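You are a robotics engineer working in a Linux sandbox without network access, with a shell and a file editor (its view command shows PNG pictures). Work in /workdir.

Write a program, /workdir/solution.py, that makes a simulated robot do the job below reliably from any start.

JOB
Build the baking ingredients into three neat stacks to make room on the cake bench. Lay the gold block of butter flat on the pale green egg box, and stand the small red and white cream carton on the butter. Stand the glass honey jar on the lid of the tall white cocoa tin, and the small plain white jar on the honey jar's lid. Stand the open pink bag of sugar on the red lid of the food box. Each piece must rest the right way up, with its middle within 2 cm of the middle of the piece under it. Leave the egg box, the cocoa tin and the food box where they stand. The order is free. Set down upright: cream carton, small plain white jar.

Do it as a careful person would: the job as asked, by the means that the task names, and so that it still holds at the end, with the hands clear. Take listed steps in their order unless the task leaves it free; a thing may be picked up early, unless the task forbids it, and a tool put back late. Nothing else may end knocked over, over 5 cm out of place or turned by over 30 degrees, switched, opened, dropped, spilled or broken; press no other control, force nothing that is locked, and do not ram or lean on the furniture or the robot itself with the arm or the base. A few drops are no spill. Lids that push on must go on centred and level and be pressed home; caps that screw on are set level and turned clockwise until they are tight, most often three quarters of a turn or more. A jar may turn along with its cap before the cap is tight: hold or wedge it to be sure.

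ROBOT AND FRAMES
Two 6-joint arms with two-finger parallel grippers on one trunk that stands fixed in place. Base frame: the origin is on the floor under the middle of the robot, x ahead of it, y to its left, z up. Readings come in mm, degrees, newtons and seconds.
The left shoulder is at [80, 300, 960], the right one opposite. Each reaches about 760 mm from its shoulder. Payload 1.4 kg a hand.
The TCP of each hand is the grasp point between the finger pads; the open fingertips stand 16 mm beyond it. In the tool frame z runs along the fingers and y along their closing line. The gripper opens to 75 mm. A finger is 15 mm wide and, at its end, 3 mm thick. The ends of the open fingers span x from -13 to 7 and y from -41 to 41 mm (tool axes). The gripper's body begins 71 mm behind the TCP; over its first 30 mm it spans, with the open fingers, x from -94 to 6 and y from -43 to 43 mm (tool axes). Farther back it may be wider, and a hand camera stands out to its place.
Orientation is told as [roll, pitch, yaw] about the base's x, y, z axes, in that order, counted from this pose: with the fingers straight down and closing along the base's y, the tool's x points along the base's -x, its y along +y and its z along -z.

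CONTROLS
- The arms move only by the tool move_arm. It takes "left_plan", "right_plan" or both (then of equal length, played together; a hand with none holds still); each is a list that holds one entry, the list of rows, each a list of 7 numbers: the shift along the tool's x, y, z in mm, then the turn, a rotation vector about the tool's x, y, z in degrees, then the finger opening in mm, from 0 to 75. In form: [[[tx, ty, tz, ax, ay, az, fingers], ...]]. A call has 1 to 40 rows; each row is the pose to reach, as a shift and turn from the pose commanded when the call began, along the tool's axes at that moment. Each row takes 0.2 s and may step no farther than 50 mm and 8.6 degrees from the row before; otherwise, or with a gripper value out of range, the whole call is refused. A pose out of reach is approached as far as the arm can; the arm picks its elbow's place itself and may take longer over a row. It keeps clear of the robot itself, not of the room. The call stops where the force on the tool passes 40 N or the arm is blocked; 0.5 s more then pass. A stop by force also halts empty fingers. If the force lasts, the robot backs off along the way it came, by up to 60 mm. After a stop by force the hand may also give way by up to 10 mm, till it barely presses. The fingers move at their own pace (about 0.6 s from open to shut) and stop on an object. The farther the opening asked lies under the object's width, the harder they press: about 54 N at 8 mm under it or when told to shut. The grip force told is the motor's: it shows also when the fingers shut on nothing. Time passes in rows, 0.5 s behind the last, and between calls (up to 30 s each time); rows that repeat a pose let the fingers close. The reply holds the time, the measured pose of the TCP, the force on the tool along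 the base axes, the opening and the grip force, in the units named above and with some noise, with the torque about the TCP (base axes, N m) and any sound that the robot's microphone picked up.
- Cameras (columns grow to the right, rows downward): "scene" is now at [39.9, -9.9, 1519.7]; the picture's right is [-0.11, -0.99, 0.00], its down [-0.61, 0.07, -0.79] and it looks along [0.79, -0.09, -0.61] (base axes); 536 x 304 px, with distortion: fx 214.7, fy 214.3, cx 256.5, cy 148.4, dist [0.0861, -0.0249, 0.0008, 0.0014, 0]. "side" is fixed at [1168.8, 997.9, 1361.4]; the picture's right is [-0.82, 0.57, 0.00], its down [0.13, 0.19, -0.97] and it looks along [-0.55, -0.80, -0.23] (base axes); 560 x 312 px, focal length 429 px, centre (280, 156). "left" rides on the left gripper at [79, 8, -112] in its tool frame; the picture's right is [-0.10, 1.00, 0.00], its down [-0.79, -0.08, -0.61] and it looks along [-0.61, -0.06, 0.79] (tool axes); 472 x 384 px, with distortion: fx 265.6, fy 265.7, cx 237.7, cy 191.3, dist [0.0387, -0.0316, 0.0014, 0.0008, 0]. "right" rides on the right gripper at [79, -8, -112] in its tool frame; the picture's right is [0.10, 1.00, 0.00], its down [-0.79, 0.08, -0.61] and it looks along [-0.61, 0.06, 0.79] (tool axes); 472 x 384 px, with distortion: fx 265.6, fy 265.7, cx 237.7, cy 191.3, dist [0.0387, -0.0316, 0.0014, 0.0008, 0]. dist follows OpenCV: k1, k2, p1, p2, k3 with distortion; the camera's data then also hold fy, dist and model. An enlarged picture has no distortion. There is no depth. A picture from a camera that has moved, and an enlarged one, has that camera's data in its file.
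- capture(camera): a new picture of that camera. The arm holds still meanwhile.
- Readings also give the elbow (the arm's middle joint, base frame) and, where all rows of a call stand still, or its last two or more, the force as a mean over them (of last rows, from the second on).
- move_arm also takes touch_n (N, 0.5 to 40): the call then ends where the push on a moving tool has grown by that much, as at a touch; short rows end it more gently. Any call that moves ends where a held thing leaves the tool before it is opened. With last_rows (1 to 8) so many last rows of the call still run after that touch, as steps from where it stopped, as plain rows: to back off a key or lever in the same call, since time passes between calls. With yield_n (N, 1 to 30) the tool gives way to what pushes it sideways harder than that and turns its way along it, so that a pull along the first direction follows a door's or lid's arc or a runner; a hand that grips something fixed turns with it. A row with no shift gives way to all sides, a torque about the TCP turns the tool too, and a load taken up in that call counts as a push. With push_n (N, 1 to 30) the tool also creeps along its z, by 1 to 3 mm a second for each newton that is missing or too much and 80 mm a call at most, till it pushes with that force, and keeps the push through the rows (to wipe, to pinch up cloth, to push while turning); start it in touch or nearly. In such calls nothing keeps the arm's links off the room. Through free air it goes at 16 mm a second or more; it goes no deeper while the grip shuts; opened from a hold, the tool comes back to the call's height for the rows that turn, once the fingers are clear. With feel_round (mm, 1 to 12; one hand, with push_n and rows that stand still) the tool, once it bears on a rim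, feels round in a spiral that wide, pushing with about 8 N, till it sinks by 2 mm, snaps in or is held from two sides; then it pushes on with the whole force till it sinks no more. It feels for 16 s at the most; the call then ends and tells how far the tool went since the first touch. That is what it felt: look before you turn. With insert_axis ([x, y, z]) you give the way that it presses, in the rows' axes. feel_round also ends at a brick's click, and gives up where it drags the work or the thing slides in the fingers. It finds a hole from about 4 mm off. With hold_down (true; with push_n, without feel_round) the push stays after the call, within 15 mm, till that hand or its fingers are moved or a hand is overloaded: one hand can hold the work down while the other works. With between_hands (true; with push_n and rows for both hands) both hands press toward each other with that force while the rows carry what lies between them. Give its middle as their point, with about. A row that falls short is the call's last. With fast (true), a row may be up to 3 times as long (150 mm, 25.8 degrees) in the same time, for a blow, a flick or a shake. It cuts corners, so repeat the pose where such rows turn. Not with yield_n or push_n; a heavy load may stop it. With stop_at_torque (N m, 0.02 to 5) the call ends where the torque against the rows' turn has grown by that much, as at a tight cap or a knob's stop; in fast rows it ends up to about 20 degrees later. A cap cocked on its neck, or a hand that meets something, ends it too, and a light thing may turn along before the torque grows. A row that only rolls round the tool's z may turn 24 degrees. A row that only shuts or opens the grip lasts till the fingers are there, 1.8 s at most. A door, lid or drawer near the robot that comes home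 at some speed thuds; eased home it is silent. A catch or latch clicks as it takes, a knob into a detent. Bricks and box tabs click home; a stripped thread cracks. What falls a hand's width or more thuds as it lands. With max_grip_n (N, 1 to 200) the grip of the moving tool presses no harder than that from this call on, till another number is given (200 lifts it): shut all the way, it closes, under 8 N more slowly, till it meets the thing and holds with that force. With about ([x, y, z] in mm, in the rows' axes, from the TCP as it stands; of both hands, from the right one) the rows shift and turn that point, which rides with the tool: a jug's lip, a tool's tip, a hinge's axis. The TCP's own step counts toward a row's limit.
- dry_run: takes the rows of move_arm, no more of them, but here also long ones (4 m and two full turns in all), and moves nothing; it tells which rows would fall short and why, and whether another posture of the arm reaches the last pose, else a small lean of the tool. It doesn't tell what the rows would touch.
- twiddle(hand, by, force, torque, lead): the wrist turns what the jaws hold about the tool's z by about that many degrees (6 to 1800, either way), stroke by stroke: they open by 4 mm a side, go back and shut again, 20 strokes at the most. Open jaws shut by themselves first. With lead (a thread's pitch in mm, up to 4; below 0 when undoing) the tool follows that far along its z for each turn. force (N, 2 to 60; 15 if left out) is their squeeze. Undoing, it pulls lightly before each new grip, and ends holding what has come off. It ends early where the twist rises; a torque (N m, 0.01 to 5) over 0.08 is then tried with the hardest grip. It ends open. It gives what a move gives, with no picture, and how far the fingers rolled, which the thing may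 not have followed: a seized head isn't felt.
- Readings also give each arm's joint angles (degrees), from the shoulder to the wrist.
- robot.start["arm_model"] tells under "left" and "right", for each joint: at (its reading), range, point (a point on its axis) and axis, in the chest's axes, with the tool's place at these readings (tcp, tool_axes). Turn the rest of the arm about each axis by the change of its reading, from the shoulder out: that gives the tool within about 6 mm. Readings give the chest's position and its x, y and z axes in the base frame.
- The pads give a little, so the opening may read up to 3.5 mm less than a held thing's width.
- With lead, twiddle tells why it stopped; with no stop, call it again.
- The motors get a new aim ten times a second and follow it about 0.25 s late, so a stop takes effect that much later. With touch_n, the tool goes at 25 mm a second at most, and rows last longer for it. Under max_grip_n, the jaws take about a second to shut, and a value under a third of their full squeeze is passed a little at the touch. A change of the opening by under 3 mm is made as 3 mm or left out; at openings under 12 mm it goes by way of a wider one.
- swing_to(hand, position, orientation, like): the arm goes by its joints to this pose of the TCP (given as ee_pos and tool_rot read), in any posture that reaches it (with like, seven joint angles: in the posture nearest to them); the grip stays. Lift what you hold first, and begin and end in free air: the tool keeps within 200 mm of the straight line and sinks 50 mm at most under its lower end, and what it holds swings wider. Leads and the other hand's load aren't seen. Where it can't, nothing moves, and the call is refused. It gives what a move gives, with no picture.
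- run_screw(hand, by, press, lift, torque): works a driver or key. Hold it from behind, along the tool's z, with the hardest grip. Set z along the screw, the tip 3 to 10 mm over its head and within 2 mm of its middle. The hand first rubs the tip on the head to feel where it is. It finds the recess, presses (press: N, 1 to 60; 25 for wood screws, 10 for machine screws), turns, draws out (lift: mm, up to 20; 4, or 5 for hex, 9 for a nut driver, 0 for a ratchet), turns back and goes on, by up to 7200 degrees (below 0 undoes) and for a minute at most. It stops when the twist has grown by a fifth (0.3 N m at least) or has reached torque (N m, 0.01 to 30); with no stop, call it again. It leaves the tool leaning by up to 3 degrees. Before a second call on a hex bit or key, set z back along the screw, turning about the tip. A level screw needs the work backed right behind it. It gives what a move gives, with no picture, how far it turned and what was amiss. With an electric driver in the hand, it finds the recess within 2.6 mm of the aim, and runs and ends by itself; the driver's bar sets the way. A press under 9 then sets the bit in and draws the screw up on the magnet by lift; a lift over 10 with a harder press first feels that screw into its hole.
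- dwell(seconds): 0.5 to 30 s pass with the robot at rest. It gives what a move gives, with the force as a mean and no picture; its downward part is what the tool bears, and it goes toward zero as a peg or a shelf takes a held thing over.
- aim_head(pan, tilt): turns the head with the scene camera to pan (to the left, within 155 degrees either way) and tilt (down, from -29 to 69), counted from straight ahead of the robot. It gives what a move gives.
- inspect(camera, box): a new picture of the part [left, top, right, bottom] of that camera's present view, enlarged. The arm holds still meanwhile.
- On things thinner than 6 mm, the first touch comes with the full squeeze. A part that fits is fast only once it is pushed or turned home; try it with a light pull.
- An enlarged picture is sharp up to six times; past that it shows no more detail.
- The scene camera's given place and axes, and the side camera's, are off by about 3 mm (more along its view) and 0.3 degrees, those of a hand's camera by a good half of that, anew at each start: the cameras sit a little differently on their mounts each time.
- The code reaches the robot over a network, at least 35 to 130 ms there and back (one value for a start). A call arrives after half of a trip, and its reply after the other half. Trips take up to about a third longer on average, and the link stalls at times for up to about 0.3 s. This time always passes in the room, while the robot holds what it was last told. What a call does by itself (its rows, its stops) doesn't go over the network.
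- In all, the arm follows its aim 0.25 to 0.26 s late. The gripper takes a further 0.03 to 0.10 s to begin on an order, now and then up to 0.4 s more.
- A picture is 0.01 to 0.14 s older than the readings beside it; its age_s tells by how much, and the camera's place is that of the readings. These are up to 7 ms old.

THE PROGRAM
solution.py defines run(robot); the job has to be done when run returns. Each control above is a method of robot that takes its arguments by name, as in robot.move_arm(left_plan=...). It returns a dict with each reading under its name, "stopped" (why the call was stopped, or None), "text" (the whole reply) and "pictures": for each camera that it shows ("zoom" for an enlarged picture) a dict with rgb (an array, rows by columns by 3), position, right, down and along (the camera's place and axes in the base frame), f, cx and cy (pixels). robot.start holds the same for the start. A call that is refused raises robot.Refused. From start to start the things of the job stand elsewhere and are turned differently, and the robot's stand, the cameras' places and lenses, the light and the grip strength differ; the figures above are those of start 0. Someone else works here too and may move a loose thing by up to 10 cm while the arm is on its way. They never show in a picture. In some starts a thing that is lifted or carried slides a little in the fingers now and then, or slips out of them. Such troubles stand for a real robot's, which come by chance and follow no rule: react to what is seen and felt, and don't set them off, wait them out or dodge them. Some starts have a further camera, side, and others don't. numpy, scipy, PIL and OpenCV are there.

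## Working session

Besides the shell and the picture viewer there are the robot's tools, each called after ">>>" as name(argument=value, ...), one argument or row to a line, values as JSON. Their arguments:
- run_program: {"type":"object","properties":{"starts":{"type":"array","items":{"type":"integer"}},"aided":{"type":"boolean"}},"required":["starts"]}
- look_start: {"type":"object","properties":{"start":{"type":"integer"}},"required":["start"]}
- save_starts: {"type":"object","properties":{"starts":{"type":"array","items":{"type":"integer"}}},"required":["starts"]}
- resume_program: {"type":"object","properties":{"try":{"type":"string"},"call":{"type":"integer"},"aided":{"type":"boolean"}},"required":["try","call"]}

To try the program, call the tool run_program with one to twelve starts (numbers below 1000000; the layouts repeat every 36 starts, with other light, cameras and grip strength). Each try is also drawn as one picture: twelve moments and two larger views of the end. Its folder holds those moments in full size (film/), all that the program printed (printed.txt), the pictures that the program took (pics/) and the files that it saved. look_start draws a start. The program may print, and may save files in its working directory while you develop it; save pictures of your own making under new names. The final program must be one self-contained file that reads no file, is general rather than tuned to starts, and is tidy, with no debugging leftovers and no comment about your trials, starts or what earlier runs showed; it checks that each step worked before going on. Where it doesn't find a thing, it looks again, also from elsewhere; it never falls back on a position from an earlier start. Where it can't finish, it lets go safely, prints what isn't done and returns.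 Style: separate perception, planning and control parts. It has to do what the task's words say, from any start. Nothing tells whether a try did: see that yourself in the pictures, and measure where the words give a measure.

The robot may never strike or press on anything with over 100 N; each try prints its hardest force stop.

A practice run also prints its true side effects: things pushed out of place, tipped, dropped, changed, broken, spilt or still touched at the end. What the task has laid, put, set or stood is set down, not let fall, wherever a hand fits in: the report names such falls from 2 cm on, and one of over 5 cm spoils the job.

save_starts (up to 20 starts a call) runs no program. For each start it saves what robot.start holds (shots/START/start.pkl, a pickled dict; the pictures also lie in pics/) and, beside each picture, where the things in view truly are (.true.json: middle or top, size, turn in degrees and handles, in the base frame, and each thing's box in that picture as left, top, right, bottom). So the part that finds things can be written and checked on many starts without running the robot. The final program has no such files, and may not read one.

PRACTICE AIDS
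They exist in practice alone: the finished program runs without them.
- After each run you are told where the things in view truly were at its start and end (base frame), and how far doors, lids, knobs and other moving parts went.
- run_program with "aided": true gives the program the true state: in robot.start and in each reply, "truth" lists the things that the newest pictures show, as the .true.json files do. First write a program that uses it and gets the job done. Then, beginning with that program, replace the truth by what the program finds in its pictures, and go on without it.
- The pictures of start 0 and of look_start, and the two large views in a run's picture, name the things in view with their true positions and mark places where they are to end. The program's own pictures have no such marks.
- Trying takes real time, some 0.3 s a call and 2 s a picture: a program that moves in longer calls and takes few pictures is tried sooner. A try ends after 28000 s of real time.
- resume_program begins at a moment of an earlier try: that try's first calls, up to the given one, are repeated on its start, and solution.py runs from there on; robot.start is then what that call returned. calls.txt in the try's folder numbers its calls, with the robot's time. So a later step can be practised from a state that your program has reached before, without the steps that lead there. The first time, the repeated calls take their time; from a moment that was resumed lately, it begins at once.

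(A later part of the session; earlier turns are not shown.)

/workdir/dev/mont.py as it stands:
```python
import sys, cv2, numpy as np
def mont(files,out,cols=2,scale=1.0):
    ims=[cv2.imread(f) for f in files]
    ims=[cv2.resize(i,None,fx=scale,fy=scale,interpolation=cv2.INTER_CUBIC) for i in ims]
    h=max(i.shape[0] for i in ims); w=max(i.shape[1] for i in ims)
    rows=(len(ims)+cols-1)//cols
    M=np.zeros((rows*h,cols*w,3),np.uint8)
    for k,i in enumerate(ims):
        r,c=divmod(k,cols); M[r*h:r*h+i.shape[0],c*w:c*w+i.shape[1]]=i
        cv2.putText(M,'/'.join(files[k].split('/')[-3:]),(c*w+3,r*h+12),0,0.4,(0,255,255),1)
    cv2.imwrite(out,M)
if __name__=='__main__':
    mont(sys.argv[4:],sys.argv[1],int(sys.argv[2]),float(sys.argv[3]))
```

View /workdir/tmp/m.png

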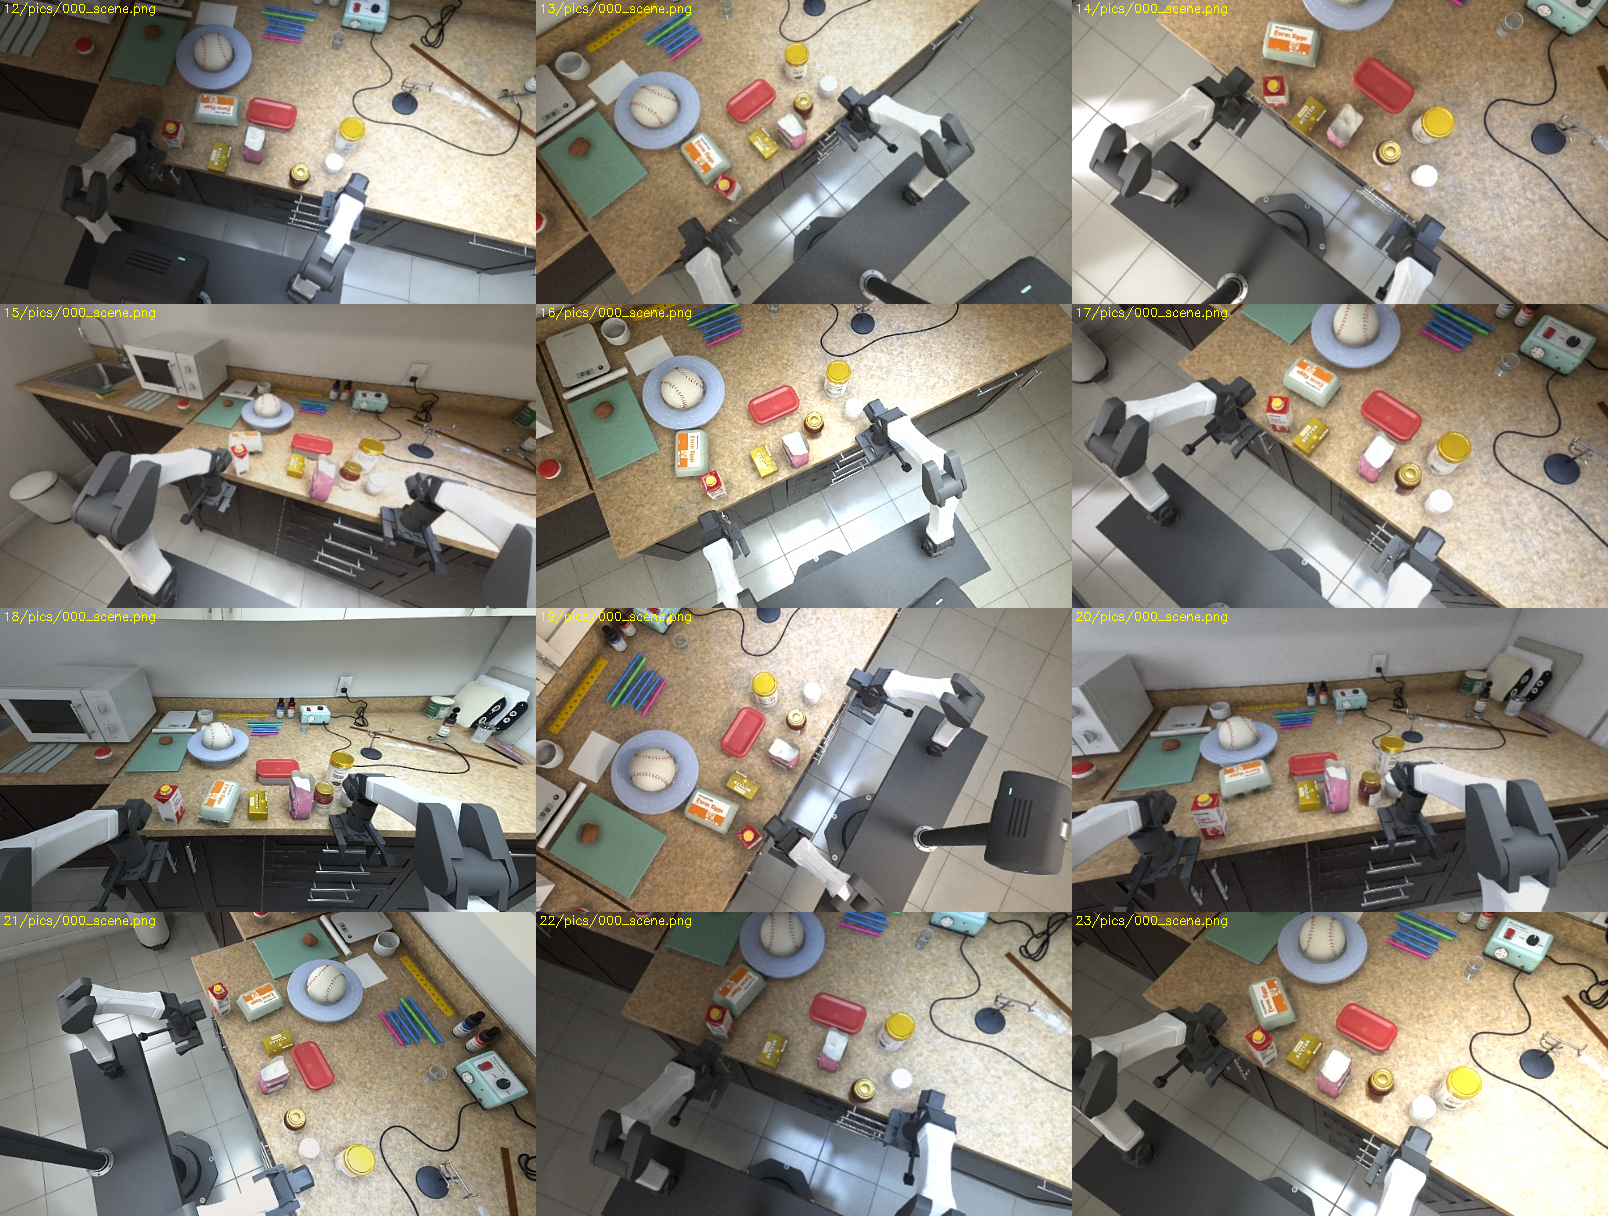

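```bash
cd /workdir; cat > dev/kin.py <<'E'
import numpy as np
from scipy.spatial.transform import Rotation as Rot
R0=np.diag([-1.0,1.0,-1.0])
def rot_from_reading(rpy):
    return Rot.from_euler('xyz',rpy,degrees=True).as_matrix()@R0
def reading_from_rot(R):
    return Rot.from_matrix(R@R0).as_euler('xyz',degrees=True)
def tool_rot(heading,lean):
    return Rot.from_euler('yz',[-lean,heading],degrees=True).as_matrix()@R0
class Kin:
    def __init__(s,model,chest):
        s.idx=[i for i,r in enumerate(model['range']) if r[1]>r[0]]
        s.at=np.array(model['at'])[s.idx]; s.rng=np.array(model['range'])[s.idx]
        s.pt=np.array(model['point'])[s.idx]+chest; s.ax=np.array(model['axis'])[s.idx]
        s.ax/=np.linalg.norm(s.ax,axis=1)[:,None]
        s.tcp=np.array(model['tcp'])+chest
        s.R=Rot.from_matrix(np.array(model['tool_axes']).T).as_matrix()
    def chain(s,q):
        R=np.eye(3);t=np.zeros(3);pts=[];axs=[]
        for i in range(6):
            p=R@s.pt[i]+t;a=R@s.ax[i];pts.append(p);axs.append(a)
            r=Rot.from_rotvec(a*np.radians(q[i]-s.at[i])).as_matrix()
            R=r@R;t=r@(t-p)+p
        return R@s.tcp+t,R@s.R,np.array(pts),np.array(axs)
    def ik(s,p,R,q=None):
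        q=np.array(s.at if q is None else q,float)
        for it in range(60):
            pp,RR,pts,axs=s.chain(q)
            e=np.r_[p-pp,200*Rot.from_matrix(R@RR.T).as_rotvec()]
            if np.abs(e).max()<0.05:break
            J=np.vstack([np.cross(axs,pp-pts).T,200*axs.T])
            d=np.degrees(np.linalg.solve(J.T@J+25*np.eye(6),J.T@e))
            d*=min(1,20/np.abs(d).max())
            q=np.clip(q+d,s.rng[:,0],s.rng[:,1])
        return q,np.linalg.norm(e)
E
cat > solution.py <<'E'
import sys, os, time, pickle
import numpy as np
def run(robot):
    print(os.getcwd(), os.listdir('.'), os.path.exists('/workdir/dev/kin.py'), sys.version)
    print([a for a in dir(robot)])
    print(robot.start.get('truth') is not None, robot.start.keys())
    t=time.time()
    rows=[[0,0,-20*i,0,0,0,75] for i in range(1,11)]
    r=robot.move_arm(left_plan=[rows],right_plan=[rows])
    print(time.time()-t, r.keys(), list(r['pictures']), r['text'])
    t=time.time()
    r=robot.dwell(seconds=1)
    print(time.time()-t, r['text'])
    t=time.time()
    r=robot.capture(camera='scene')
    print(time.time()-t, r.keys(), r['text'])
    for box in ([130,120,340,230],[200,150,290,210],[130,160,200,220],[280,125,345,205]):
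        t=time.time()
        r=robot.inspect(camera='scene',box=box)
        print(time.time()-t, r['text'],{k:(v if k!='rgb' else v.shape) for k,v in r['pictures']['zoom'].items()})
    r=robot.inspect(camera='right',box=[0,0,472,384])
    print(time.time()-t, r['text'],{k:(v if k!='rgb' else v.shape) for k,v in r['pictures']['zoom'].items()})
    r=robot.dry_run(right_plan=[[[-400,0,0,0,0,0,75]]])
    print(r)
    r=robot.aim_head(pan=0,tilt=45)
    print(r['text'],list(r['pictures']))
E
python3 - <<'E'
import sys;sys.path.insert(0,'/workdir/dev')
from kin import *
import pickle
d=pickle.load(open('/workdir/shots/0/start.pkl','rb'))
k=Kin(d['arm_model']['right'],np.array(d['chest position']))
for e in (2,10,20,30):
    p,R,pts,ax=k.chain([0,90,e,0,90,0]);print(e,np.linalg.norm(pts[3]-pts[1]),p,reading_from_rot(R))
for z in (1030,1100,1150,1200,1225):
    out=[]
    for lean in (45,55,65,70,75,80,85,90,95):
        lo,hi=300,900
        for i in range(10):
            m=(lo+hi)/2
            q,e=k.ik(np.array([m,-300,z]),tool_rot(0,lean),[0,40,40,20,90,0])
            if e<0.5: lo=m
            else: hi=m
        out.append(int(lo-60))
    print(z,out)
E
```

```text
2 513.6105769079529 [ 829.46012405 -299.9622335   959.18952385] [ -0.12331045 -88.00230836   0.11935379]
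10 516.0430044791112 [ 824.60183583 -299.96241756  891.62076841] [-2.93707434e-02 -8.00023117e+01  2.57001690e-02]
20 515.549659210048 [ 805.39991943 -299.96314505  809.18737342] [-1.74232111e-02 -7.00023121e+01  1.41155311e-02]
30 511.1346882756406 [ 772.17531447 -299.96440381  731.34070471] [-1.32745361e-02 -6.00023123e+01  1.03411211e-02]
1030 [598, 647, 690, 709, 726, 741, 753, 763, 771]
1100 [547, 602, 652, 675, 695, 714, 729, 742, 753]
1150 [496, 558, 615, 641, 665, 686, 705, 721, 733]
1200 [426, 501, 568, 598, 625, 650, 673, 691, 708]
1225 [365, 465, 538, 571, 602, 629, 653, 674, 692]
```

>>> run_program(
  starts=[0],
  aided=true,
)

```text
start 0: the program ran to its end; ended at 5 s after 10 calls; force stops 0; side effects: none; picture: runs/003_start0/film.png
truly, at the start (base frame, mm): butter pack middle [515.0, 21.0, 930.0], turned 0.0 degrees; egg box middle [551.0, 128.0, 945.0], turned 0.0 degrees; light cream carton middle [563.0, 272.0, 976.0], turned 133.0 degrees; honey jar middle [541.0, -211.0, 958.0], turned -40.0 degrees; lid middle [677.0, -300.0, 1030.0], turned 132.0 degrees; small jar middle [580.0, -330.0, 943.0], turned -90.0 degrees; lid middle [541.0, -211.0, 1002.0], turned -40.0 degrees; bag of sugar middle [526.0, -85.0, 979.0], turned 0.0 degrees; lid middle [710.0, -90.0, 969.0], turned -90.0 degrees; jar lid middle [580.0, -330.0, 973.0], turned -90.0 degrees; cocoa tin middle [677.0, -300.0, 973.0], turned 132.0 degrees; lid middle [563.0, 272.0, 1041.0], turned 133.0 degrees; top tool unit drawer middle [712.0, -335.0, 780.0], slid to 0.0 (shut 0.0, open 475.0); food box middle [710.0, -90.0, 940.0], turned -90.0 degrees; second tool unit drawer middle [712.0, -335.0, 636.0], slid to 0.0 (shut 0.0, open 475.0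); left tin cupboard door middle [514.0, 414.0, 511.0], turned to 0.0 degrees (shut 0.0, open 108.0)
truly, at the end (base frame, mm): butter pack middle [515.0, 21.0, 930.0], turned 0.0 degrees; egg box middle [551.0, 128.0, 945.0], turned 0.0 degrees; light cream carton middle [563.0, 272.0, 976.0], turned 133.0 degrees; honey jar middle [541.0, -211.0, 958.0], turned -40.0 degrees; lid middle [677.0, -300.0, 1030.0], turned 132.0 degrees; small jar middle [580.0, -330.0, 943.0], turned -90.0 degrees; lid middle [541.0, -211.0, 1002.0], turned -40.0 degrees; bag of sugar middle [526.0, -85.0, 979.0], turned 0.0 degrees; lid middle [710.0, -90.0, 969.0], turned -90.0 degrees; jar lid middle [580.0, -330.0, 973.0], turned -90.0 degrees; lid middle [563.0, 272.0, 1041.0], turned 133.0 degrees; cocoa tin middle [677.0, -300.0, 973.0], turned 132.0 degrees; food box middle [710.0, -90.0, 940.0], turned -90.0 degrees; top tool unit drawer middle [712.0, -335.0, 780.0], slid to 0.0 (shut 0.0, open 475.0)
truly, parts that move: top tool unit drawer slides from 0 (shut) to 475 (open) mm: 0 at the start, 0 to 0 on the way, 0 at the end; second tool unit drawer slides from 0 (shut) to 475 (open) mm: 0 at the start, 0 to 0 on the way, 0 at the end; left tin cupboard door turns from 0 (shut) to 108 (open) degrees: 0 at the start, 0 to 0 on the way, 0 at the end
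 'yaw': 0.0, 'tilt': 0, 'foot_top_z': [910.0, 980.0]}, {'name': 'light cream carton', 'centre': [563.0, 272.0, 976.0], 'size': [57.0, 57.0, 133.0], 'yaw': 133.0, 'tilt': 0, 'foot_top_z': [910.0, 1043.0]}, {'name': 'honey jar', 'centre': [541.0, -211.0, 958.0], 'size': [70.0, 70.0, 96.0], 'yaw': -40.0, 'tilt': 0, 'foot_top_z': [910.0, 1006.0]}, {'name': 'lid', 'centre': [677.0, -300.0, 1030.0], 'size': [86.0, 86.0, 18.0], 'yaw': 132.0, 'tilt': 0, 'foot_top_z': [1021.0, 1039.0]}, {'name': 'small jar', 'centre': [580.0, -330.0, 943.0], 'size': [52.0, 51.0, 67.0], 'yaw': -90.0, 'tilt': 0, 'foot_top_z': [910.0, 977.0]}, {'name': 'lid', 'centre': [541.0, -211.0, 1002.0], 'size': [60.0, 59.0, 14.0], 'yaw': -40.0, 'tilt': 0, 'foot_top_z': [995.0, 1009.0]}, {'name': 'bag of sugar', 'centre': [526.0, -85.0, 979.0], 'size': [91.0, 64.0, 138.0], 'yaw': 0.0, 'tilt': 0, 'foot_top_z': [910.0, 1048.0]}, {'name': 'lid', 'centre': [710.0, -90.0, 969.0], 'size': [170.0, 98.0, 17.0], 'yaw': -90.0, 'tilt': 0, 'foot_top_z': [961.0, 978.0]}, {'name': 'jar lid', 'centre': [580.0, -330.0, 973.0], 'size': [58.0, 58.0, 12.0], 'yaw': -90.0, 'tilt': 0, 'foot_top_z': [967.0, 980.0]}, {'name': 'lid', 'centre': [563.0, 272.0, 1041.0], 'size': [27.0, 27.0, 11.0], 'yaw': 133.0, 'tilt': 0, 'foot_top_z': [1035.0, 1046.0]}, {'name': 'cocoa tin', 'centre': [677.0, -300.0, 973.0], 'size': [78.0, 78.0, 126.0], 'yaw': 132.0, 'tilt': 0, 'foot_top_z': [910.0, 1036.0]}, {'name': 'food box', 'centre': [710.0, -90.0, 940.0], 'size': [162.0, 90.0, 61.0], 'yaw': -90.0, 'tilt': 0, 'foot_top_z': [910.0, 971.0]}, {'name': 'top tool unit drawer', 'centre': [712.0, -335.0, 780.0], 'handles': [[467.0, -335.0, 798.0]], 'moves': 'slides', 'axis': [-1.0, 0.0, 0.0], 'now': 0.0, 'shut_open': [0.0, 475.0]}], 'pictures': {}}
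time_s: 5.0
left_ee_pos: [304.4, 299.3, 1023.5]
left_tool_rot: [0.2, 0.0, -0.6]
left_wrist_force: [-2.5, 0.3, -1.9]
left_ft_torque: [-0.06, -0.02, -0.02]
left_opening: 75.0
left_grasp_force: 0.0
left_joint angles: [0.4, 4.2, 0.0, 90.3, 85.4, 90.2, -0.3]
left_elbow: [98.9, 300.1, 1222.8]
right_ee_pos: [396.3, -303.0, 1009.3]
right_tool_rot: [-0.4, -0.3, 0.1]
right_wrist_force: [-0.6, 0.3, 0.2]
right_ft_torque: [0.0, -0.01, 0.01]
right_opening: 75.0
right_grasp_force: 0.0
right_joint angles: [-0.3, 25.1, 0.0, 67.1, 87.5, 90.4, -0.3]
right_elbow: [192.2, -301.1, 1199.0]
chest position: [-0.1, 0.0, 960.1]
chest axes: [[1.0, 0.0, 0.0], [0.0, 1.0, 0.0], [0.0, 0.0, 1.0]]
head pan, tilt: [0.0, 44.9] []
```

```bash
cd /workdir; ls -R runs/003_start0; cut -c1-700 runs/003_start0/printed.txt | grep -v -E "^(left|right|chest)"; cat runs/003_start0/calls.txt | cut -c1-200
```

```text
runs/003_start0:
calls.txt
film
film.png
pics
printed.txt
solution.py

runs/003_start0/film:
00_0s.png
01_0s.png
02_0s.png
03_4s.png
04_4s.png
05_4s.png
06_4s.png
07_4s.png
08_4s.png
09_5s.png
10_5s.png
11_5s.png

runs/003_start0/pics:
000_left.json
000_left.png
000_right.json
000_right.png
000_scene.json
000_scene.png
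000_side.json
000_side.png
003_scene.json
003_scene.png
004_zoom.json
004_zoom.png
005_zoom.json
005_zoom.png
006_zoom.json
006_zoom.png
007_zoom.json
007_zoom.png
008_zoom.json
008_zoom.png
/workdir/runs/003_start0 ['.link', 'solution.py', 'printed.txt', 'pics'] True 3.13.15 (main, Aug  5 2026, 12:25:43) [GCC 15.3.0]
['Refused', '__class__', '__delattr__', '__dict__', '__dir__', '__doc__', '__eq__', '__firstlineno__', '__format__', '__ge__', '__getattr__', '__getattribute__', '__getstate__', '__gt__', '__hash__', '__init__', '__init_subclass__', '__le__', '__lt__', '__module__', '__ne__', '__new__', '__reduce__', '__reduce_ex__', '__repr__', '__setattr__', '__sizeof__', '__static_attributes__', '__str__', '__subclasshook__', '__weakref__', '_answer', '_n', 'start']
True dict_keys(['stopped', 'text', 'time_s', 'left_ee_pos', 'left_tool_rot', 'left_wrist_force', 'left_ft_torque', 'left_opening', 'left_grasp_force', 'left_joint angles', 'left_elbow', 'right_ee_pos', 'right_tool_rot', 'right_wrist_force', 'right_ft_torque', 'right_opening', 'right_grasp_force', 'right_joint angles', 'right_elbow', 'chest position', 'chest axes', 'head pan, tilt', 'truth', 'pictures', 'arm_model'])
2.1637375354766846 dict_keys(['stopped', 'text', 'time_s', 'left_ee_pos', 'left_tool_rot', 'left_wrist_force', 'left_ft_torque', 'left_opening', 'left_grasp_force', 'left_joint angles', 'left_elbow', 'right_ee_pos', 'right_tool_rot', 'right_wrist_force', 'right_ft_torque', 'right_opening', 'right_grasp_force', 'right_joint angles', 'right_elbow', 'right hand out of reach, approached as far as the arm can', "left joints allow a turn about the tool's z of", "right joints allow a turn about the tool's z of", 'chest position', 'chest axes', 'head pan, tilt', 'truth', 'pictures']) [] time_s: 2.0
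head pan, tilt: [-6.6, 37.8]
1.2721574306488037 time_s: 3.5
head pan, tilt: [-6.6, 37.8]
0.9919710159301758 dict_keys(['stopped', 'text', 'taken', 'truth', 'pictures']) taken
0.7570605278015137 2.61 times; it has an f, cx and cy of its own {'position': array([  39.9,   -9.9, 1519.7]), 'right': array([-0.1145, -0.9934,  0.    ]), 'down': array([-0.6082,  0.0701, -0.7907]), 'along': array([ 0.7855, -0.0906, -0.6122]), 'f': 559.3, 'cx': 321.6, 'cy': 84.9, 'age_s': 0.037, 'rgb': (306, 536, 3)}
0.6882984638214111 5.14 times; it has an f, cx and cy of its own {'position': array([  39.9,   -9.9, 1519.7]), 'right': array([-0.1145, -0.9934,  0.    ]), 'down': array([-0.6082,  0.0701, -0.7907]), 'along': array([ 0.7855, -0.0906, -0.6122]), 'f': 1102.5, 'cx': 326.6, 'cy': -8.2, 'age_s': 0.021, 'rgb': (306, 536, 3)}
0.6255030632019043 5.16 times; it has an f, cx and cy of its own {'position': array([  39.9,   -9.9, 1519.7]), 'right': array([-0.1145, -0.9934,  0.    ]), 'down': array([-0.6082,  0.0701, -0.7907]), 'along': array([ 0.7855, -0.0906, -0.6122]), 'f': 1106.9, 'cx': 730.2, 'cy': -58.4, 'age_s': 0.037, 'rgb': (306, 536, 3)}
0.7361342906951904 3.84 times; it has an f, cx and cy of its own {'position': array([  39.9,   -9.9, 1519.7]), 'right': array([-0.1145, -0.9934,  0.    ]), 'down': array([-0.6082,  0.0701, -0.7907]), 'along': array([ 0.7855, -0.0906, -0.6122]), 'f': 825.5, 'cx': 55.6, 'cy': 90.0, 'age_s': 0.031, 'rgb': (306, 536, 3)}
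1.3934922218322754 0.99 times; it has an f, cx and cy of its own {'position': array([ 316.1, -310.7, 1121.4]), 'right': array([-0.0998,  0.995 , -0.0084]), 'down': array([0.7833, 0.0837, 0.616 ]), 'along': array([ 0.6135,  0.055 , -0.7877]), 'f': 263.0, 'cx': 238.4, 'cy': 191.5, 'age_s': 0.051, 'rgb': (383, 472, 3)}
{'stopped': None, 'text': 'right hand would fall short: row 1 (row 1: joint 4 at its end (1 is at the shoulder); short by 396.0 mm and 0.0 degrees; no clear posture reaches the last pose from here)', 'right hand would fall short': 'row 1 (row 1: joint 4 at its end (1 is at the shoulder); short by 396.0 mm and 0.0 degrees; no clear posture reaches the last pose from here)', 'truth': [{'name': 'butter pack', 'centre': [515.0, 21.0, 930.0], 'size': [100.0, 62.0, 40.0], 'yaw': 0.0, 'tilt': 0, 'foot_top_z': [910.0, 950.0]}, {'name': 'egg box', 'centre': [551.0, 128.0, 945.0], 'size': [156.0, 106.0, 70.0], 'yaw': 0.0, 'tilt': 0, 'foot_top_z': [910.0, 980.0]}, {'name': 'light cream carton', 'centre
time_s: 5.0
head pan, tilt: [0.0, 44.9] []
1 2.0 s move_arm
2 3.5 s dwell
3 3.5 s capture
4 3.6 s inspect
5 3.7 s inspect
6 3.7 s inspect
7 3.8 s inspect
8 3.8 s inspect
9 3.9 s dry_run
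10 5.0 s aim_head
```

```bash
cd /workdir; python3 dev/mont.py tmp/m.png 2 1.5 runs/003_start0/pics/00{4,5,6,7}_zoom.png; grep -E "joints allow|out of reach" runs/003_start0/printed.txt | cut -c1-300
```

```text
2.1637375354766846 dict_keys(['stopped', 'text', 'time_s', 'left_ee_pos', 'left_tool_rot', 'left_wrist_force', 'left_ft_torque', 'left_opening', 'left_grasp_force', 'left_joint angles', 'left_elbow', 'right_ee_pos', 'right_tool_rot', 'right_wrist_force', 'right_ft_torque', 'right_opening', 'right_gr
right hand out of reach, approached as far as the arm can: row 7 (row 7: joint 4 at its end (1 is at the shoulder); short by 14.0 mm and 0.0 degrees)
left joints allow a turn about the tool's z of: [120.0, -120.0]
right joints allow a turn about the tool's z of: [120.0, -120.0]
```

View /workdir/tmp/m.png

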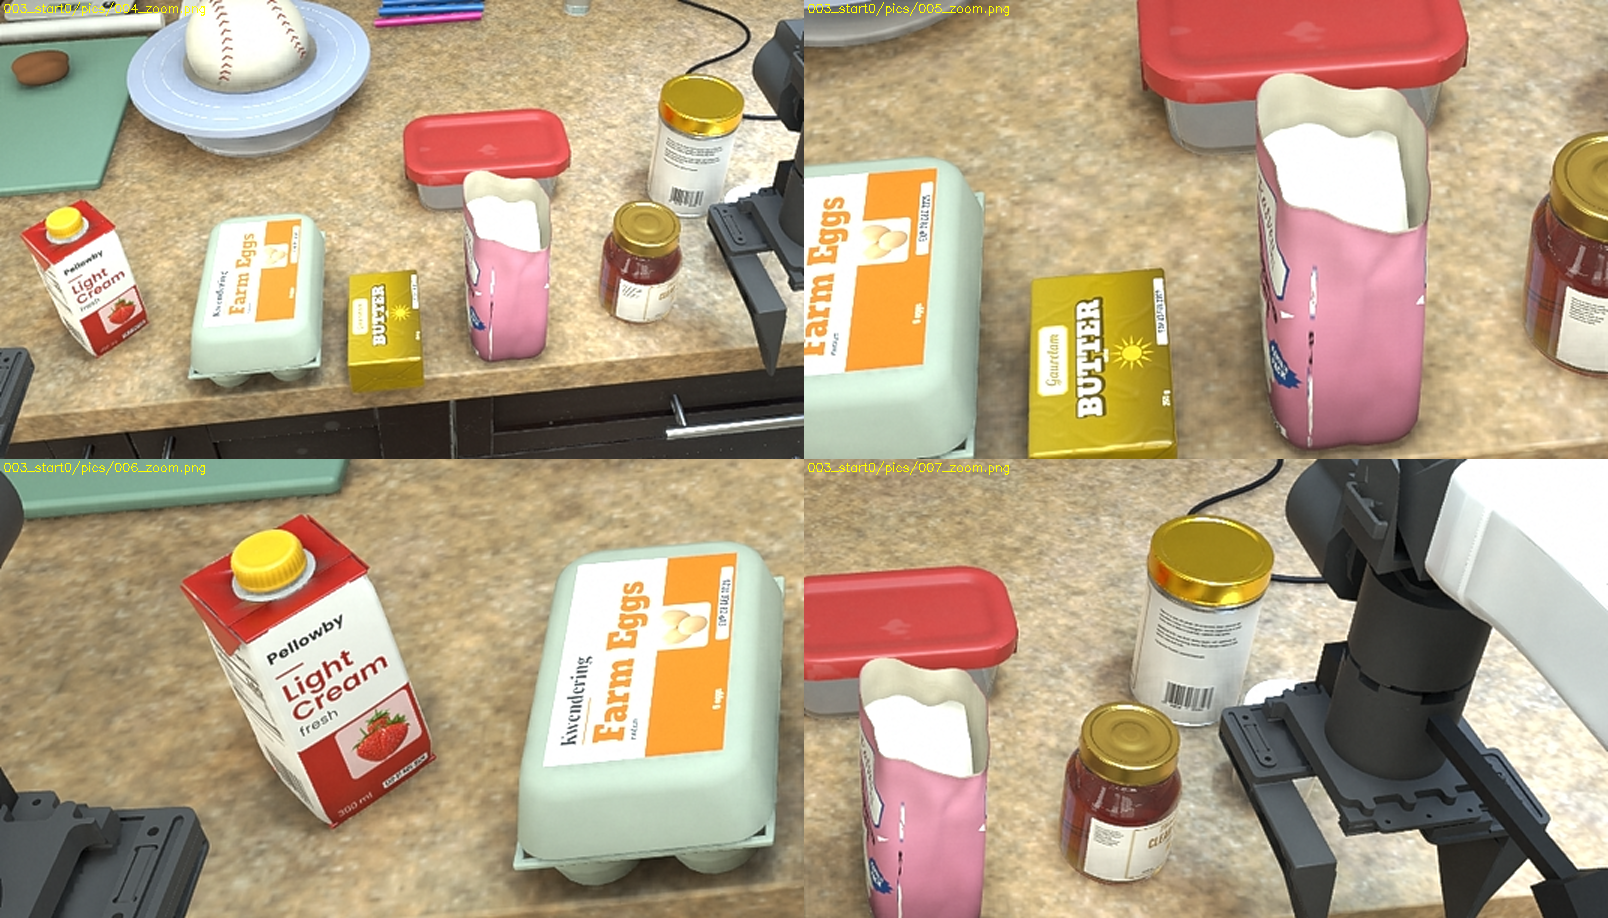

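```bash
cd /workdir; cat > dev/xlib.py <<'E'
import sys, os, time, pickle
import numpy as np
from kin import *
LOG=[]
def strip(r):
    return {k:v for k,v in r.items() if k not in('text',)}
class Arm:
    def __init__(s,robot,side):
        s.robot=robot;s.side=side
        s.kin=Kin(robot.start['arm_model'][side],np.array(robot.start['chest position']))
        s.read(robot.start); s.cp,s.cR=s.p.copy(),s.R.copy(); s.open=75
    def read(s,r):
        s.p=np.array(r[s.side+'_ee_pos']);s.R=rot_from_reading(r[s.side+'_tool_rot'])
        s.q=np.delete(np.array(r[s.side+'_joint angles']),2);s.f=np.array(r[s.side+'_wrist_force']);s.last=r
    def rows(s,way,step=40,ang=7,hold=2):
        rows=[];p0,R0_=s.cp,s.cR
        for p,R in way:
            p=np.array(p,float);rv=Rot.from_matrix(R0_.T@R).as_rotvec()
            n=int(max(1,np.ceil(np.linalg.norm(p-p0)/step),np.ceil(np.degrees(np.linalg.norm(rv))/ang)))
            for i in range(1,n+1):
                pi=p0+(p-p0)*i/n;Ri=R0_@Rot.from_rotvec(rv*i/n).as_matrix()
                rows.append([float(x) for x in np.r_[s.cR.T@(pi-s.cp),np.degrees(Rot.from_matrix(s.cR.T@Ri).as_rotvec()),s.open]])
            p0,R0_=p,R
        return rows+[rows[-1]]*hold,p0,R0_
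    def go(s,*way,step=40,ang=7,hold=2,**kw):
        rows,p,R=s.rows(way,step,ang,hold)
        r=s.robot.move_arm(**{s.side+'_plan':[rows]},**kw);s.cp,s.cR=p,R;s.read(r)
        for k in r:
            if 'reach' in k or 'short' in k: print('   ',k,r[k])
        if r['stopped']: print('   stopped',r['stopped'])
        return r
    def show(s,tag=''):
        print(tag,s.side,'cmd',np.round(s.cp,1),'err',np.round(s.p-s.cp,1),'rot',np.round(np.degrees(Rot.from_matrix(s.R@s.cR.T).as_rotvec()),1),'q',s.q,'f',s.f,'open',s.last[s.side+'_opening'],s.last[s.side+'_grasp_force'])
def go2(a,wa,b,wb,**kw):
    ra,pa,Ra=a.rows(wa);rb,pb,Rb=b.rows(wb);n=max(len(ra),len(rb))
    ra+= [ra[-1]]*(n-len(ra));rb+=[rb[-1]]*(n-len(rb))
    r=a.robot.move_arm(**{a.side+'_plan':[ra],b.side+'_plan':[rb]},**kw)
    a.cp,a.cR,b.cp,b.cR=pa,Ra,pb,Rb;a.read(r);b.read(r)
    for k in r:
        if 'reach' in k or 'short' in k: print('   ',k,r[k])
    if r['stopped']: print('   stopped',r['stopped'])
    return r
def project(pic,P):
    P=np.atleast_2d(P)-pic['position'];z=P@pic['along'];x=P@pic['right']/z;y=P@pic['down']/z
    if 'dist' in pic:
        k1,k2,p1,p2,k3=pic['dist'];r2=x*x+y*y;g=1+k1*r2+k2*r2*r2+k3*r2**3
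        x,y=x*g+2*p1*x*y+p2*(r2+2*x*x),y*g+p1*(r2+2*y*y)+2*p2*x*y
    return np.c_[pic['f']*x+pic['cx'],pic.get('fy',pic['f'])*y+pic['cy']]
def zoom(robot,cam,pic,P,half):
    P=np.array(P,float)
    uv=project(pic,P+half*np.array([[1,0,0],[-1,0,0],[0,1,0],[0,-1,0],[0,0,1],[0,0,-1]]))
    h,w=pic['rgb'].shape[:2]
    b=[max(0,uv[:,0].min()),max(0,uv[:,1].min()),min(w,uv[:,0].max()),min(h,uv[:,1].max())]
    if b[2]-b[0]<8 or b[3]-b[1]<8: return None
    return robot.inspect(camera=cam,box=[int(round(x)) for x in b])['pictures']['zoom']
E
cat > solution.py <<'E'
import sys; sys.path.insert(0,'/workdir/dev')
from xlib import *
def run(robot):
    L,R=Arm(robot,'left'),Arm(robot,'right')
    go2(L,[(L.cp+[-30,0,100],tool_rot(0,0)),([300,420,1080],tool_rot(20,30))],R,[(R.cp+[-30,0,100],tool_rot(0,0)),([300,-440,1080],tool_rot(-20,30))])
    L.show();R.show()
    data={'start':robot.start,'tiles':[],'hand':[]}
    sc=robot.start['pictures']['scene']
    for x in (540,720,900):
        for y in (-440,-220,0,220):
            z=zoom(robot,'scene',sc,[x,y,910],110)
            if z: data['tiles'].append(z)
    rng=np.random.default_rng(1)
    def rnd(a,sg):
        while True:
            p=np.array([rng.uniform(280,560),sg*rng.uniform(110,420),rng.uniform(1090,1230)])
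            Rr=tool_rot(-sg*rng.uniform(-15,55),rng.uniform(15,55))@Rot.from_euler('z',rng.uniform(-25,25),degrees=True).as_matrix()
            q,e=a.kin.ik(p+[0,0,10],Rr,a.q)
            if e<0.2 and q[2]>25 and q[3]<83: return p,Rr
    for i in range(22):
        go2(L,[rnd(L,1)],R,[rnd(R,-1)]);L.show(i);R.show(i)
        for a in (L,R):
            pic=robot.capture(camera=a.side)['pictures'][a.side]
            data['hand'].append(dict(side=a.side,q=a.q,p=a.p,R=a.R,cp=a.cp,cR=a.cR,f=a.f,pic=pic))
    pickle.dump(data,open('data.pkl','wb'))
E
```

```text
(no output)
```

>>> run_program(
  starts=[5,8],
)

```text
start 5: the program ran to its end; ended at 57 s after 79 calls; force stops 0; side effects: none; picture: runs/004_start5/film.png
truly, at the start (base frame, mm): butter pack middle [505.0, 24.0, 930.0], turned 0.0 degrees; egg box middle [635.0, 135.0, 945.0], turned -81.0 degrees; light cream carton middle [518.0, 219.0, 976.0], turned 123.0 degrees; honey jar middle [534.0, -218.0, 958.0], turned 8.0 degrees; lid middle [652.0, -257.0, 1030.0], turned 19.0 degrees; small jar middle [530.0, -330.0, 943.0], turned -90.0 degrees; lid middle [534.0, -218.0, 1002.0], turned 8.0 degrees; bag of sugar middle [527.0, -98.0, 979.0], turned 0.0 degrees; lid middle [660.0, -90.0, 969.0], turned -90.0 degrees; jar lid middle [530.0, -330.0, 973.0], turned -90.0 degrees; lid middle [518.0, 219.0, 1041.0], turned 123.0 degrees; cocoa tin middle [652.0, -257.0, 973.0], turned 19.0 degrees; top tool unit drawer middle [662.0, -335.0, 780.0], slid to 0.0 (shut 0.0, open 475.0); food box middle [660.0, -90.0, 940.0], turned -90.0 degrees; left tin cupboard door middle [464.0, 414.0, 511.0], turned to 0.0 degrees (shut 0.0, open 108.0); second tool unit drawer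 middle [662.0, -335.0, 636.0], slid to 0.0 (shut 0.0, open 475.0)
truly, at the end (base frame, mm): butter pack middle [505.0, 24.0, 930.0], turned 0.0 degrees; egg box middle [635.0, 135.0, 945.0], turned -81.0 degrees; light cream carton middle [518.0, 219.0, 976.0], turned 123.0 degrees; honey jar middle [534.0, -218.0, 958.0], turned 8.0 degrees; lid middle [652.0, -257.0, 1030.0], turned 19.0 degrees; small jar middle [530.0, -330.0, 943.0], turned -90.0 degrees; lid middle [534.0, -218.0, 1002.0], turned 8.0 degrees; bag of sugar middle [527.0, -98.0, 979.0], turned 0.0 degrees; lid middle [660.0, -90.0, 969.0], turned -90.0 degrees; jar lid middle [530.0, -330.0, 973.0], turned -90.0 degrees; lid middle [518.0, 219.0, 1041.0], turned 123.0 degrees; cocoa tin middle [652.0, -257.0, 973.0], turned 19.0 degrees; food box middle [660.0, -90.0, 940.0], turned -90.0 degrees; top tool unit drawer middle [662.0, -335.0, 780.0], slid to 0.0 (shut 0.0, open 475.0)
truly, parts that move: top tool unit drawer slides from 0 (shut) to 475 (open) mm: 0 at the start, 0 to 0 on the way, 0 at the end; left tin cupboard door turns from 0 (shut) to 108 (open) degrees: 0 at the start, 0 to 0 on the way, 0 at the end; second tool unit drawer slides from 0 (shut) to 475 (open) mm: 0 at the start, 0 to 0 on the way, 0 at the end; turntable plate turns from 0 (shut) to 360 (open) degrees: 0 at the start, 0 to 0 on the way, 0 at the end; dial turns from 0 (shut) to 355 (open) degrees: 0 at the start, 0 to 0 on the way, 0 at the end
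59.8 1140.1] err [ 0.6 -0.5  0.5] rot [0.3 0.6 0.1] q [  1.8 -16.5  85.5  74.4  76.4  -9.7] f [ 2.  -1.   2.6] open 75.0 0.1
14 left cmd [ 401.1  194.7 1138.1] err [-0.4  0.8 -0.7] rot [ 0.7 -0.3  0.1] q [  1.7  -1.4  80.8  61.7  50.9 -18. ] f [-1.6 -1.2 -3.3] open 75.0 0.0
14 right cmd [ 373.4 -208.8 1201.1] err [-1.3 -0.8  0.2] rot [ 0.4 -0.2  0. ] q [20.2 -1.6 60.  77.5 98.8  2.9] f [-2.7 -1.6 -3.8] open 75.0 0.1
15 left cmd [ 363.3  230.  1113.5] err [ 1.8 -0.8  2.8] rot [-0.2 -0.5 -0.5] q [ 25.8 -16.7  98.4  53.6 116.    5.9] f [ 2.1 -0.2  2.7] open 75.0 0.0
15 right cmd [ 432.2 -303.6 1171.5] err [-2.1  0.1  0. ] rot [-0.3  0.1  0.4] q [ 0.   7.9 55.8 76.9 96.4 19.8] f [-3.2  0.6 -3.9] open 75.0 0.0
16 left cmd [ 319.7  294.5 1204.7] err [ 1.4 -0.3 -2. ] rot [-0.2 -0.3  0.4] q [  9.5 -21.7  80.4  70.1  98.8 -16.3] f [-0.2 -0.9 -3.1] open 75.0 0.1
16 right cmd [ 479.3 -380.3 1128. ] err [-0.9  0.8 -0.5] rot [-0.   0.1 -0.1] q [-20.6   9.6  70.8  61.5  51.6 -61.1] f [-3.   3.8 -4.4] open 75.0 0.0
17 left cmd [ 406.1  396.5 1100. ] err [-2.5 -0.8  3. ] rot [-0.   0.2  0.3] q [-17.  -16.9 105.4  38.4  79.8 -28.3] f [-0.6 -0.2  0.4] open 75.0 0.1
17 right cmd [ 366.1 -217.7 1116.7] err [1.1 0.1 0.3] rot [0.2 0.1 0.3] q [  2.3  -9.2  89.   65.6  55.6 -41. ] f [ 4.1 -0.6  4.4] open 75.0 0.0
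18 left cmd [ 552.1  369.7 1091.4] err [-1.6  1.7  4.4] rot [ 0.4 -0.5  0.7] q [-10.6  33.4  39.1  71.9  73.2 -42.2] f [0.1 0.3 2.2] open 75.0 0.0
18 right cmd [ 336.2 -310.9 1127.2] err [ 0.1  0.9 -0.8] rot [ 0.3 -0.1  0.6] q [  2.   -9.   80.6  78.7  91.2 -21.5] f [-1.5  0.8 -1.7] open 75.0 0.1
19 left cmd [ 290.9  348.1 1123.6] err [2.8 1.  1.7] rot [ 0.1 -0.7  0.1] q [-14.4 -24.9  95.   73.1  76.3 -42.9] f [ 1.3 -1.   1.9] open 75.0 0.1
19 right cmd [ 432.3 -314.2 1106.1] err [-0.5  1.5  0.2] rot [0.2 0.5 0.8] q [ -3.3 -13.1 101.6  38.   91.6  17.4] f [ 2.3 -0.1  2.3] open 75.0 0.1
20 left cmd [ 407.3  296.3 1103.8] err [-2.3  0.7  3.4] rot [ 0.1 -0.2 -0.5] q [ -0.2 -18.3 104.8  40.2  85.5 -11.4] f [-0.4  1.   1.4] open 75.0 0.0
20 right cmd [ 490.6 -221.1 1196. ] err [-1.1 -0.   2.2] rot [ 0.4 -0.2  0.1] q [ 18.7  17.9  43.8  69.1 113.6   5.1] f [-6.2 -3.6 -8.8] open 75.0 0.1
21 left cmd [ 413.9  395.5 1125.5] err [-1.1  0.5  0.1] rot [-0.  -0.2  0.3] q [-18.8 -13.6  98.1  42.6  74.3 -31.8] f [-2.2 -1.6 -3.1] open 75.0 0.0
21 right cmd [ 453.4 -247.7 1098.8] err [ 0.2 -0.1 -2.3] rot [0.  0.5 0.1] q [  7.8  -4.4  93.5  41.8  87.5 -11.9] f [1.3 0.6 0.7] open 75.0 0.2

start 8: the program ran to its end; ended at 57 s after 79 calls; force stops 0; side effects: none; picture: runs/004_start8/film.png
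truly, at the start (base frame, mm): butter pack middle [467.0, 22.0, 930.0], turned 0.0 degrees; egg box middle [620.0, 160.0, 945.0], turned -90.0 degrees; light cream carton middle [503.0, 256.0, 976.0], turned -19.0 degrees; honey jar middle [481.0, -178.0, 958.0], turned 6.0 degrees; lid middle [643.0, -266.0, 1030.0], turned 165.0 degrees; small jar middle [530.0, -280.0, 943.0], turned -90.0 degrees; lid middle [481.0, -178.0, 1002.0], turned 6.0 degrees; bag of sugar middle [507.0, -56.0, 979.0], turned 0.0 degrees; lid middle [660.0, -40.0, 969.0], turned -90.0 degrees; jar lid middle [530.0, -280.0, 973.0], turned -90.0 degrees; lid middle [503.0, 256.0, 1041.0], turned -20.0 degrees; cocoa tin middle [643.0, -266.0, 973.0], turned 165.0 degrees; top tool unit drawer middle [662.0, -285.0, 780.0], slid to 0.0 (shut 0.0, open 475.0); right tin cupboard door middle [464.0, 166.0, 511.0], turned to 0.0 degrees (shut 0.0, open 108.0); second tool unit drawer middle [662.0, -285.0, 636.0], slid to 0.0 (shut 0.0, open 475.0); left tin cupboard door middle [464.0, 464.0, 511.0], turned to 0.0 degrees (shut 0.0, open 108.0)
truly, at the end (base frame, mm): butter pack middle [467.0, 22.0, 930.0], turned 0.0 degrees; egg box middle [620.0, 160.0, 945.0], turned -90.0 degrees; light cream carton middle [503.0, 256.0, 976.0], turned -19.0 degrees; honey jar middle [481.0, -178.0, 958.0], turned 6.0 degrees; lid middle [643.0, -266.0, 1030.0], turned 165.0 degrees; small jar middle [530.0, -280.0, 943.0], turned -90.0 degrees; lid middle [481.0, -178.0, 1002.0], turned 6.0 degrees; bag of sugar middle [507.0, -56.0, 979.0], turned 0.0 degrees; lid middle [660.0, -40.0, 969.0], turned -90.0 degrees; jar lid middle [530.0, -280.0, 973.0], turned -90.0 degrees; lid middle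 [503.0, 256.0, 1041.0], turned -20.0 degrees; cocoa tin middle [643.0, -266.0, 973.0], turned 165.0 degrees; food box middle [660.0, -40.0, 940.0], turned -90.0 degrees; top tool unit drawer middle [662.0, -285.0, 780.0], slid to 0.0 (shut 0.0, open 475.0)
truly, parts that move: top tool unit drawer slides from 0 (shut) to 475 (open) mm: 0 at the start, 0 to 0 on the way, 0 at the end; right tin cupboard door turns from 0 (shut) to 108 (open) degrees: 0 at the start, 0 to 0 on the way, 0 at the end; second tool unit drawer slides from 0 (shut) to 475 (open) mm: 0 at the start, 0 to 0 on the way, 0 at the end; left tin cupboard door turns from 0 (shut) to 108 (open) degrees: 0 at the start, 0 to 0 on the way, 0 at the end; turntable plate turns from 0 (shut) to 360 (open) degrees: 0 at the start, 0 to 0 on the way, 0 at the end
3  0.4 -0.5] q [  1.9 -17.1  86.   74.2  76.9  -9.1] f [1.8 0.1 2.6] open 75.1 0.1
14 left cmd [ 401.1  194.7 1138.1] err [-0.9 -0.3 -0.1] rot [ 0.4 -0.4 -0. ] q [  1.8  -1.6  80.9  61.5  50.7 -17.8] f [-3.4 -1.4 -5. ] open 75.1 0.0
14 right cmd [ 373.4 -208.8 1201.1] err [-1.  -0.2  0.1] rot [ 0.4 -0.2  0.1] q [20.4 -1.7 60.3 77.3 98.9  3. ] f [-2.5 -2.1 -5.4] open 75.1 0.1
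15 left cmd [ 363.3  230.  1113.5] err [ 1.8 -1.   2. ] rot [-0.3 -0.3 -0.3] q [ 25.9 -16.6  98.4  53.7 116.1   6.2] f [ 1.3 -0.4  1.9] open 75.1 0.0
15 right cmd [ 432.2 -303.6 1171.5] err [-3.1 -1.3  1.7] rot [-0.4 -0.3  0.4] q [-0.2  7.4 56.  76.7 96.4 19.6] f [-3.7 -0.1 -3.2] open 75.1 0.0
16 left cmd [ 319.7  294.5 1204.7] err [ 1.1 -1.1  1. ] rot [ 0.  -0.4  0.3] q [ 10.  -21.4  79.6  70.5  99.2 -16.3] f [-0.3 -1.1 -1.9] open 75.1 0.0
16 right cmd [ 479.3 -380.3 1128. ] err [-2.4  1.5  0.9] rot [-0.1 -0.3 -0.3] q [-20.6   8.8  71.7  60.9  51.6 -60.9] f [-3.1  2.6 -2.2] open 75.1 0.1
17 left cmd [ 406.1  396.5 1100. ] err [-2.3 -2.1  4.3] rot [-0.  -0.3  0.3] q [-16.7 -17.1 105.5  38.1  80.  -28. ] f [ 0.7 -0.3  2.2] open 75.1 0.0
17 right cmd [ 366.1 -217.7 1116.7] err [ 1.2 -2.2  1.7] rot [ 0.3 -0.3  0.3] q [  1.7  -9.3  88.9  65.8  55.2 -41.6] f [ 2.5 -0.6  2.4] open 75.1 0.0
18 left cmd [ 552.1  369.7 1091.4] err [-2.3  1.2  1.8] rot [ 0.2 -0.3  0.7] q [-10.6  32.9  40.5  71.2  73.  -42.1] f [-5.8 -0.5 -2.9] open 75.1 0.1
18 right cmd [ 336.2 -310.9 1127.2] err [-0.2  0.2  0.4] rot [-0.  -0.3  0.6] q [  2.1  -9.1  80.5  78.7  91.5 -21.6] f [-1.1 -0.9 -1.6] open 75.1 0.0
19 left cmd [ 290.9  348.1 1123.6] err [-1.5  0.3  1.5] rot [-0.  -0.5 -0. ] q [-14.6 -25.3  95.1  73.9  76.  -43.2] f [ 0.9 -1.3  2.3] open 75.1 0.1
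19 right cmd [ 432.3 -314.2 1106.1] err [ 1.6  0.9 -0.8] rot [-0.   0.3  0.7] q [ -3.2 -12.9 101.8  37.4  91.8  17.4] f [1.7 1.  2.9] open 75.1 0.1
20 left cmd [ 407.3  296.3 1103.8] err [-1.4 -0.4  4.9] rot [ 0.  -0.4 -0.3] q [ 1.000e-01 -1.810e+01  1.044e+02  4.030e+01  8.590e+01 -1.100e+01] f [-0.5  0.8  1.9] open 75.1 0.1
20 right cmd [ 490.6 -221.1 1196. ] err [0.  0.6 0.5] rot [ 0.7 -0.1 -0.2] q [ 18.7  18.1  43.8  69.1 113.5   5.5] f [-6.4 -2.7 -7.2] open 75.1 0.0
21 left cmd [ 413.9  395.5 1125.5] err [-0.3  0.8  2.1] rot [-0.1 -0.2  0.3] q [-18.9 -13.4  97.4  42.9  74.1 -31.7] f [-1.8 -2.  -2.2] open 75.1 0.0
21 right cmd [ 453.4 -247.7 1098.8] err [ 3.1 -1.3 -2.7] rot [-0.2  0.8 -0.3] q [  7.7  -3.6  92.7  42.2  87.8 -11.8] f [3.  1.  2.2] open 75.1 0.1
```

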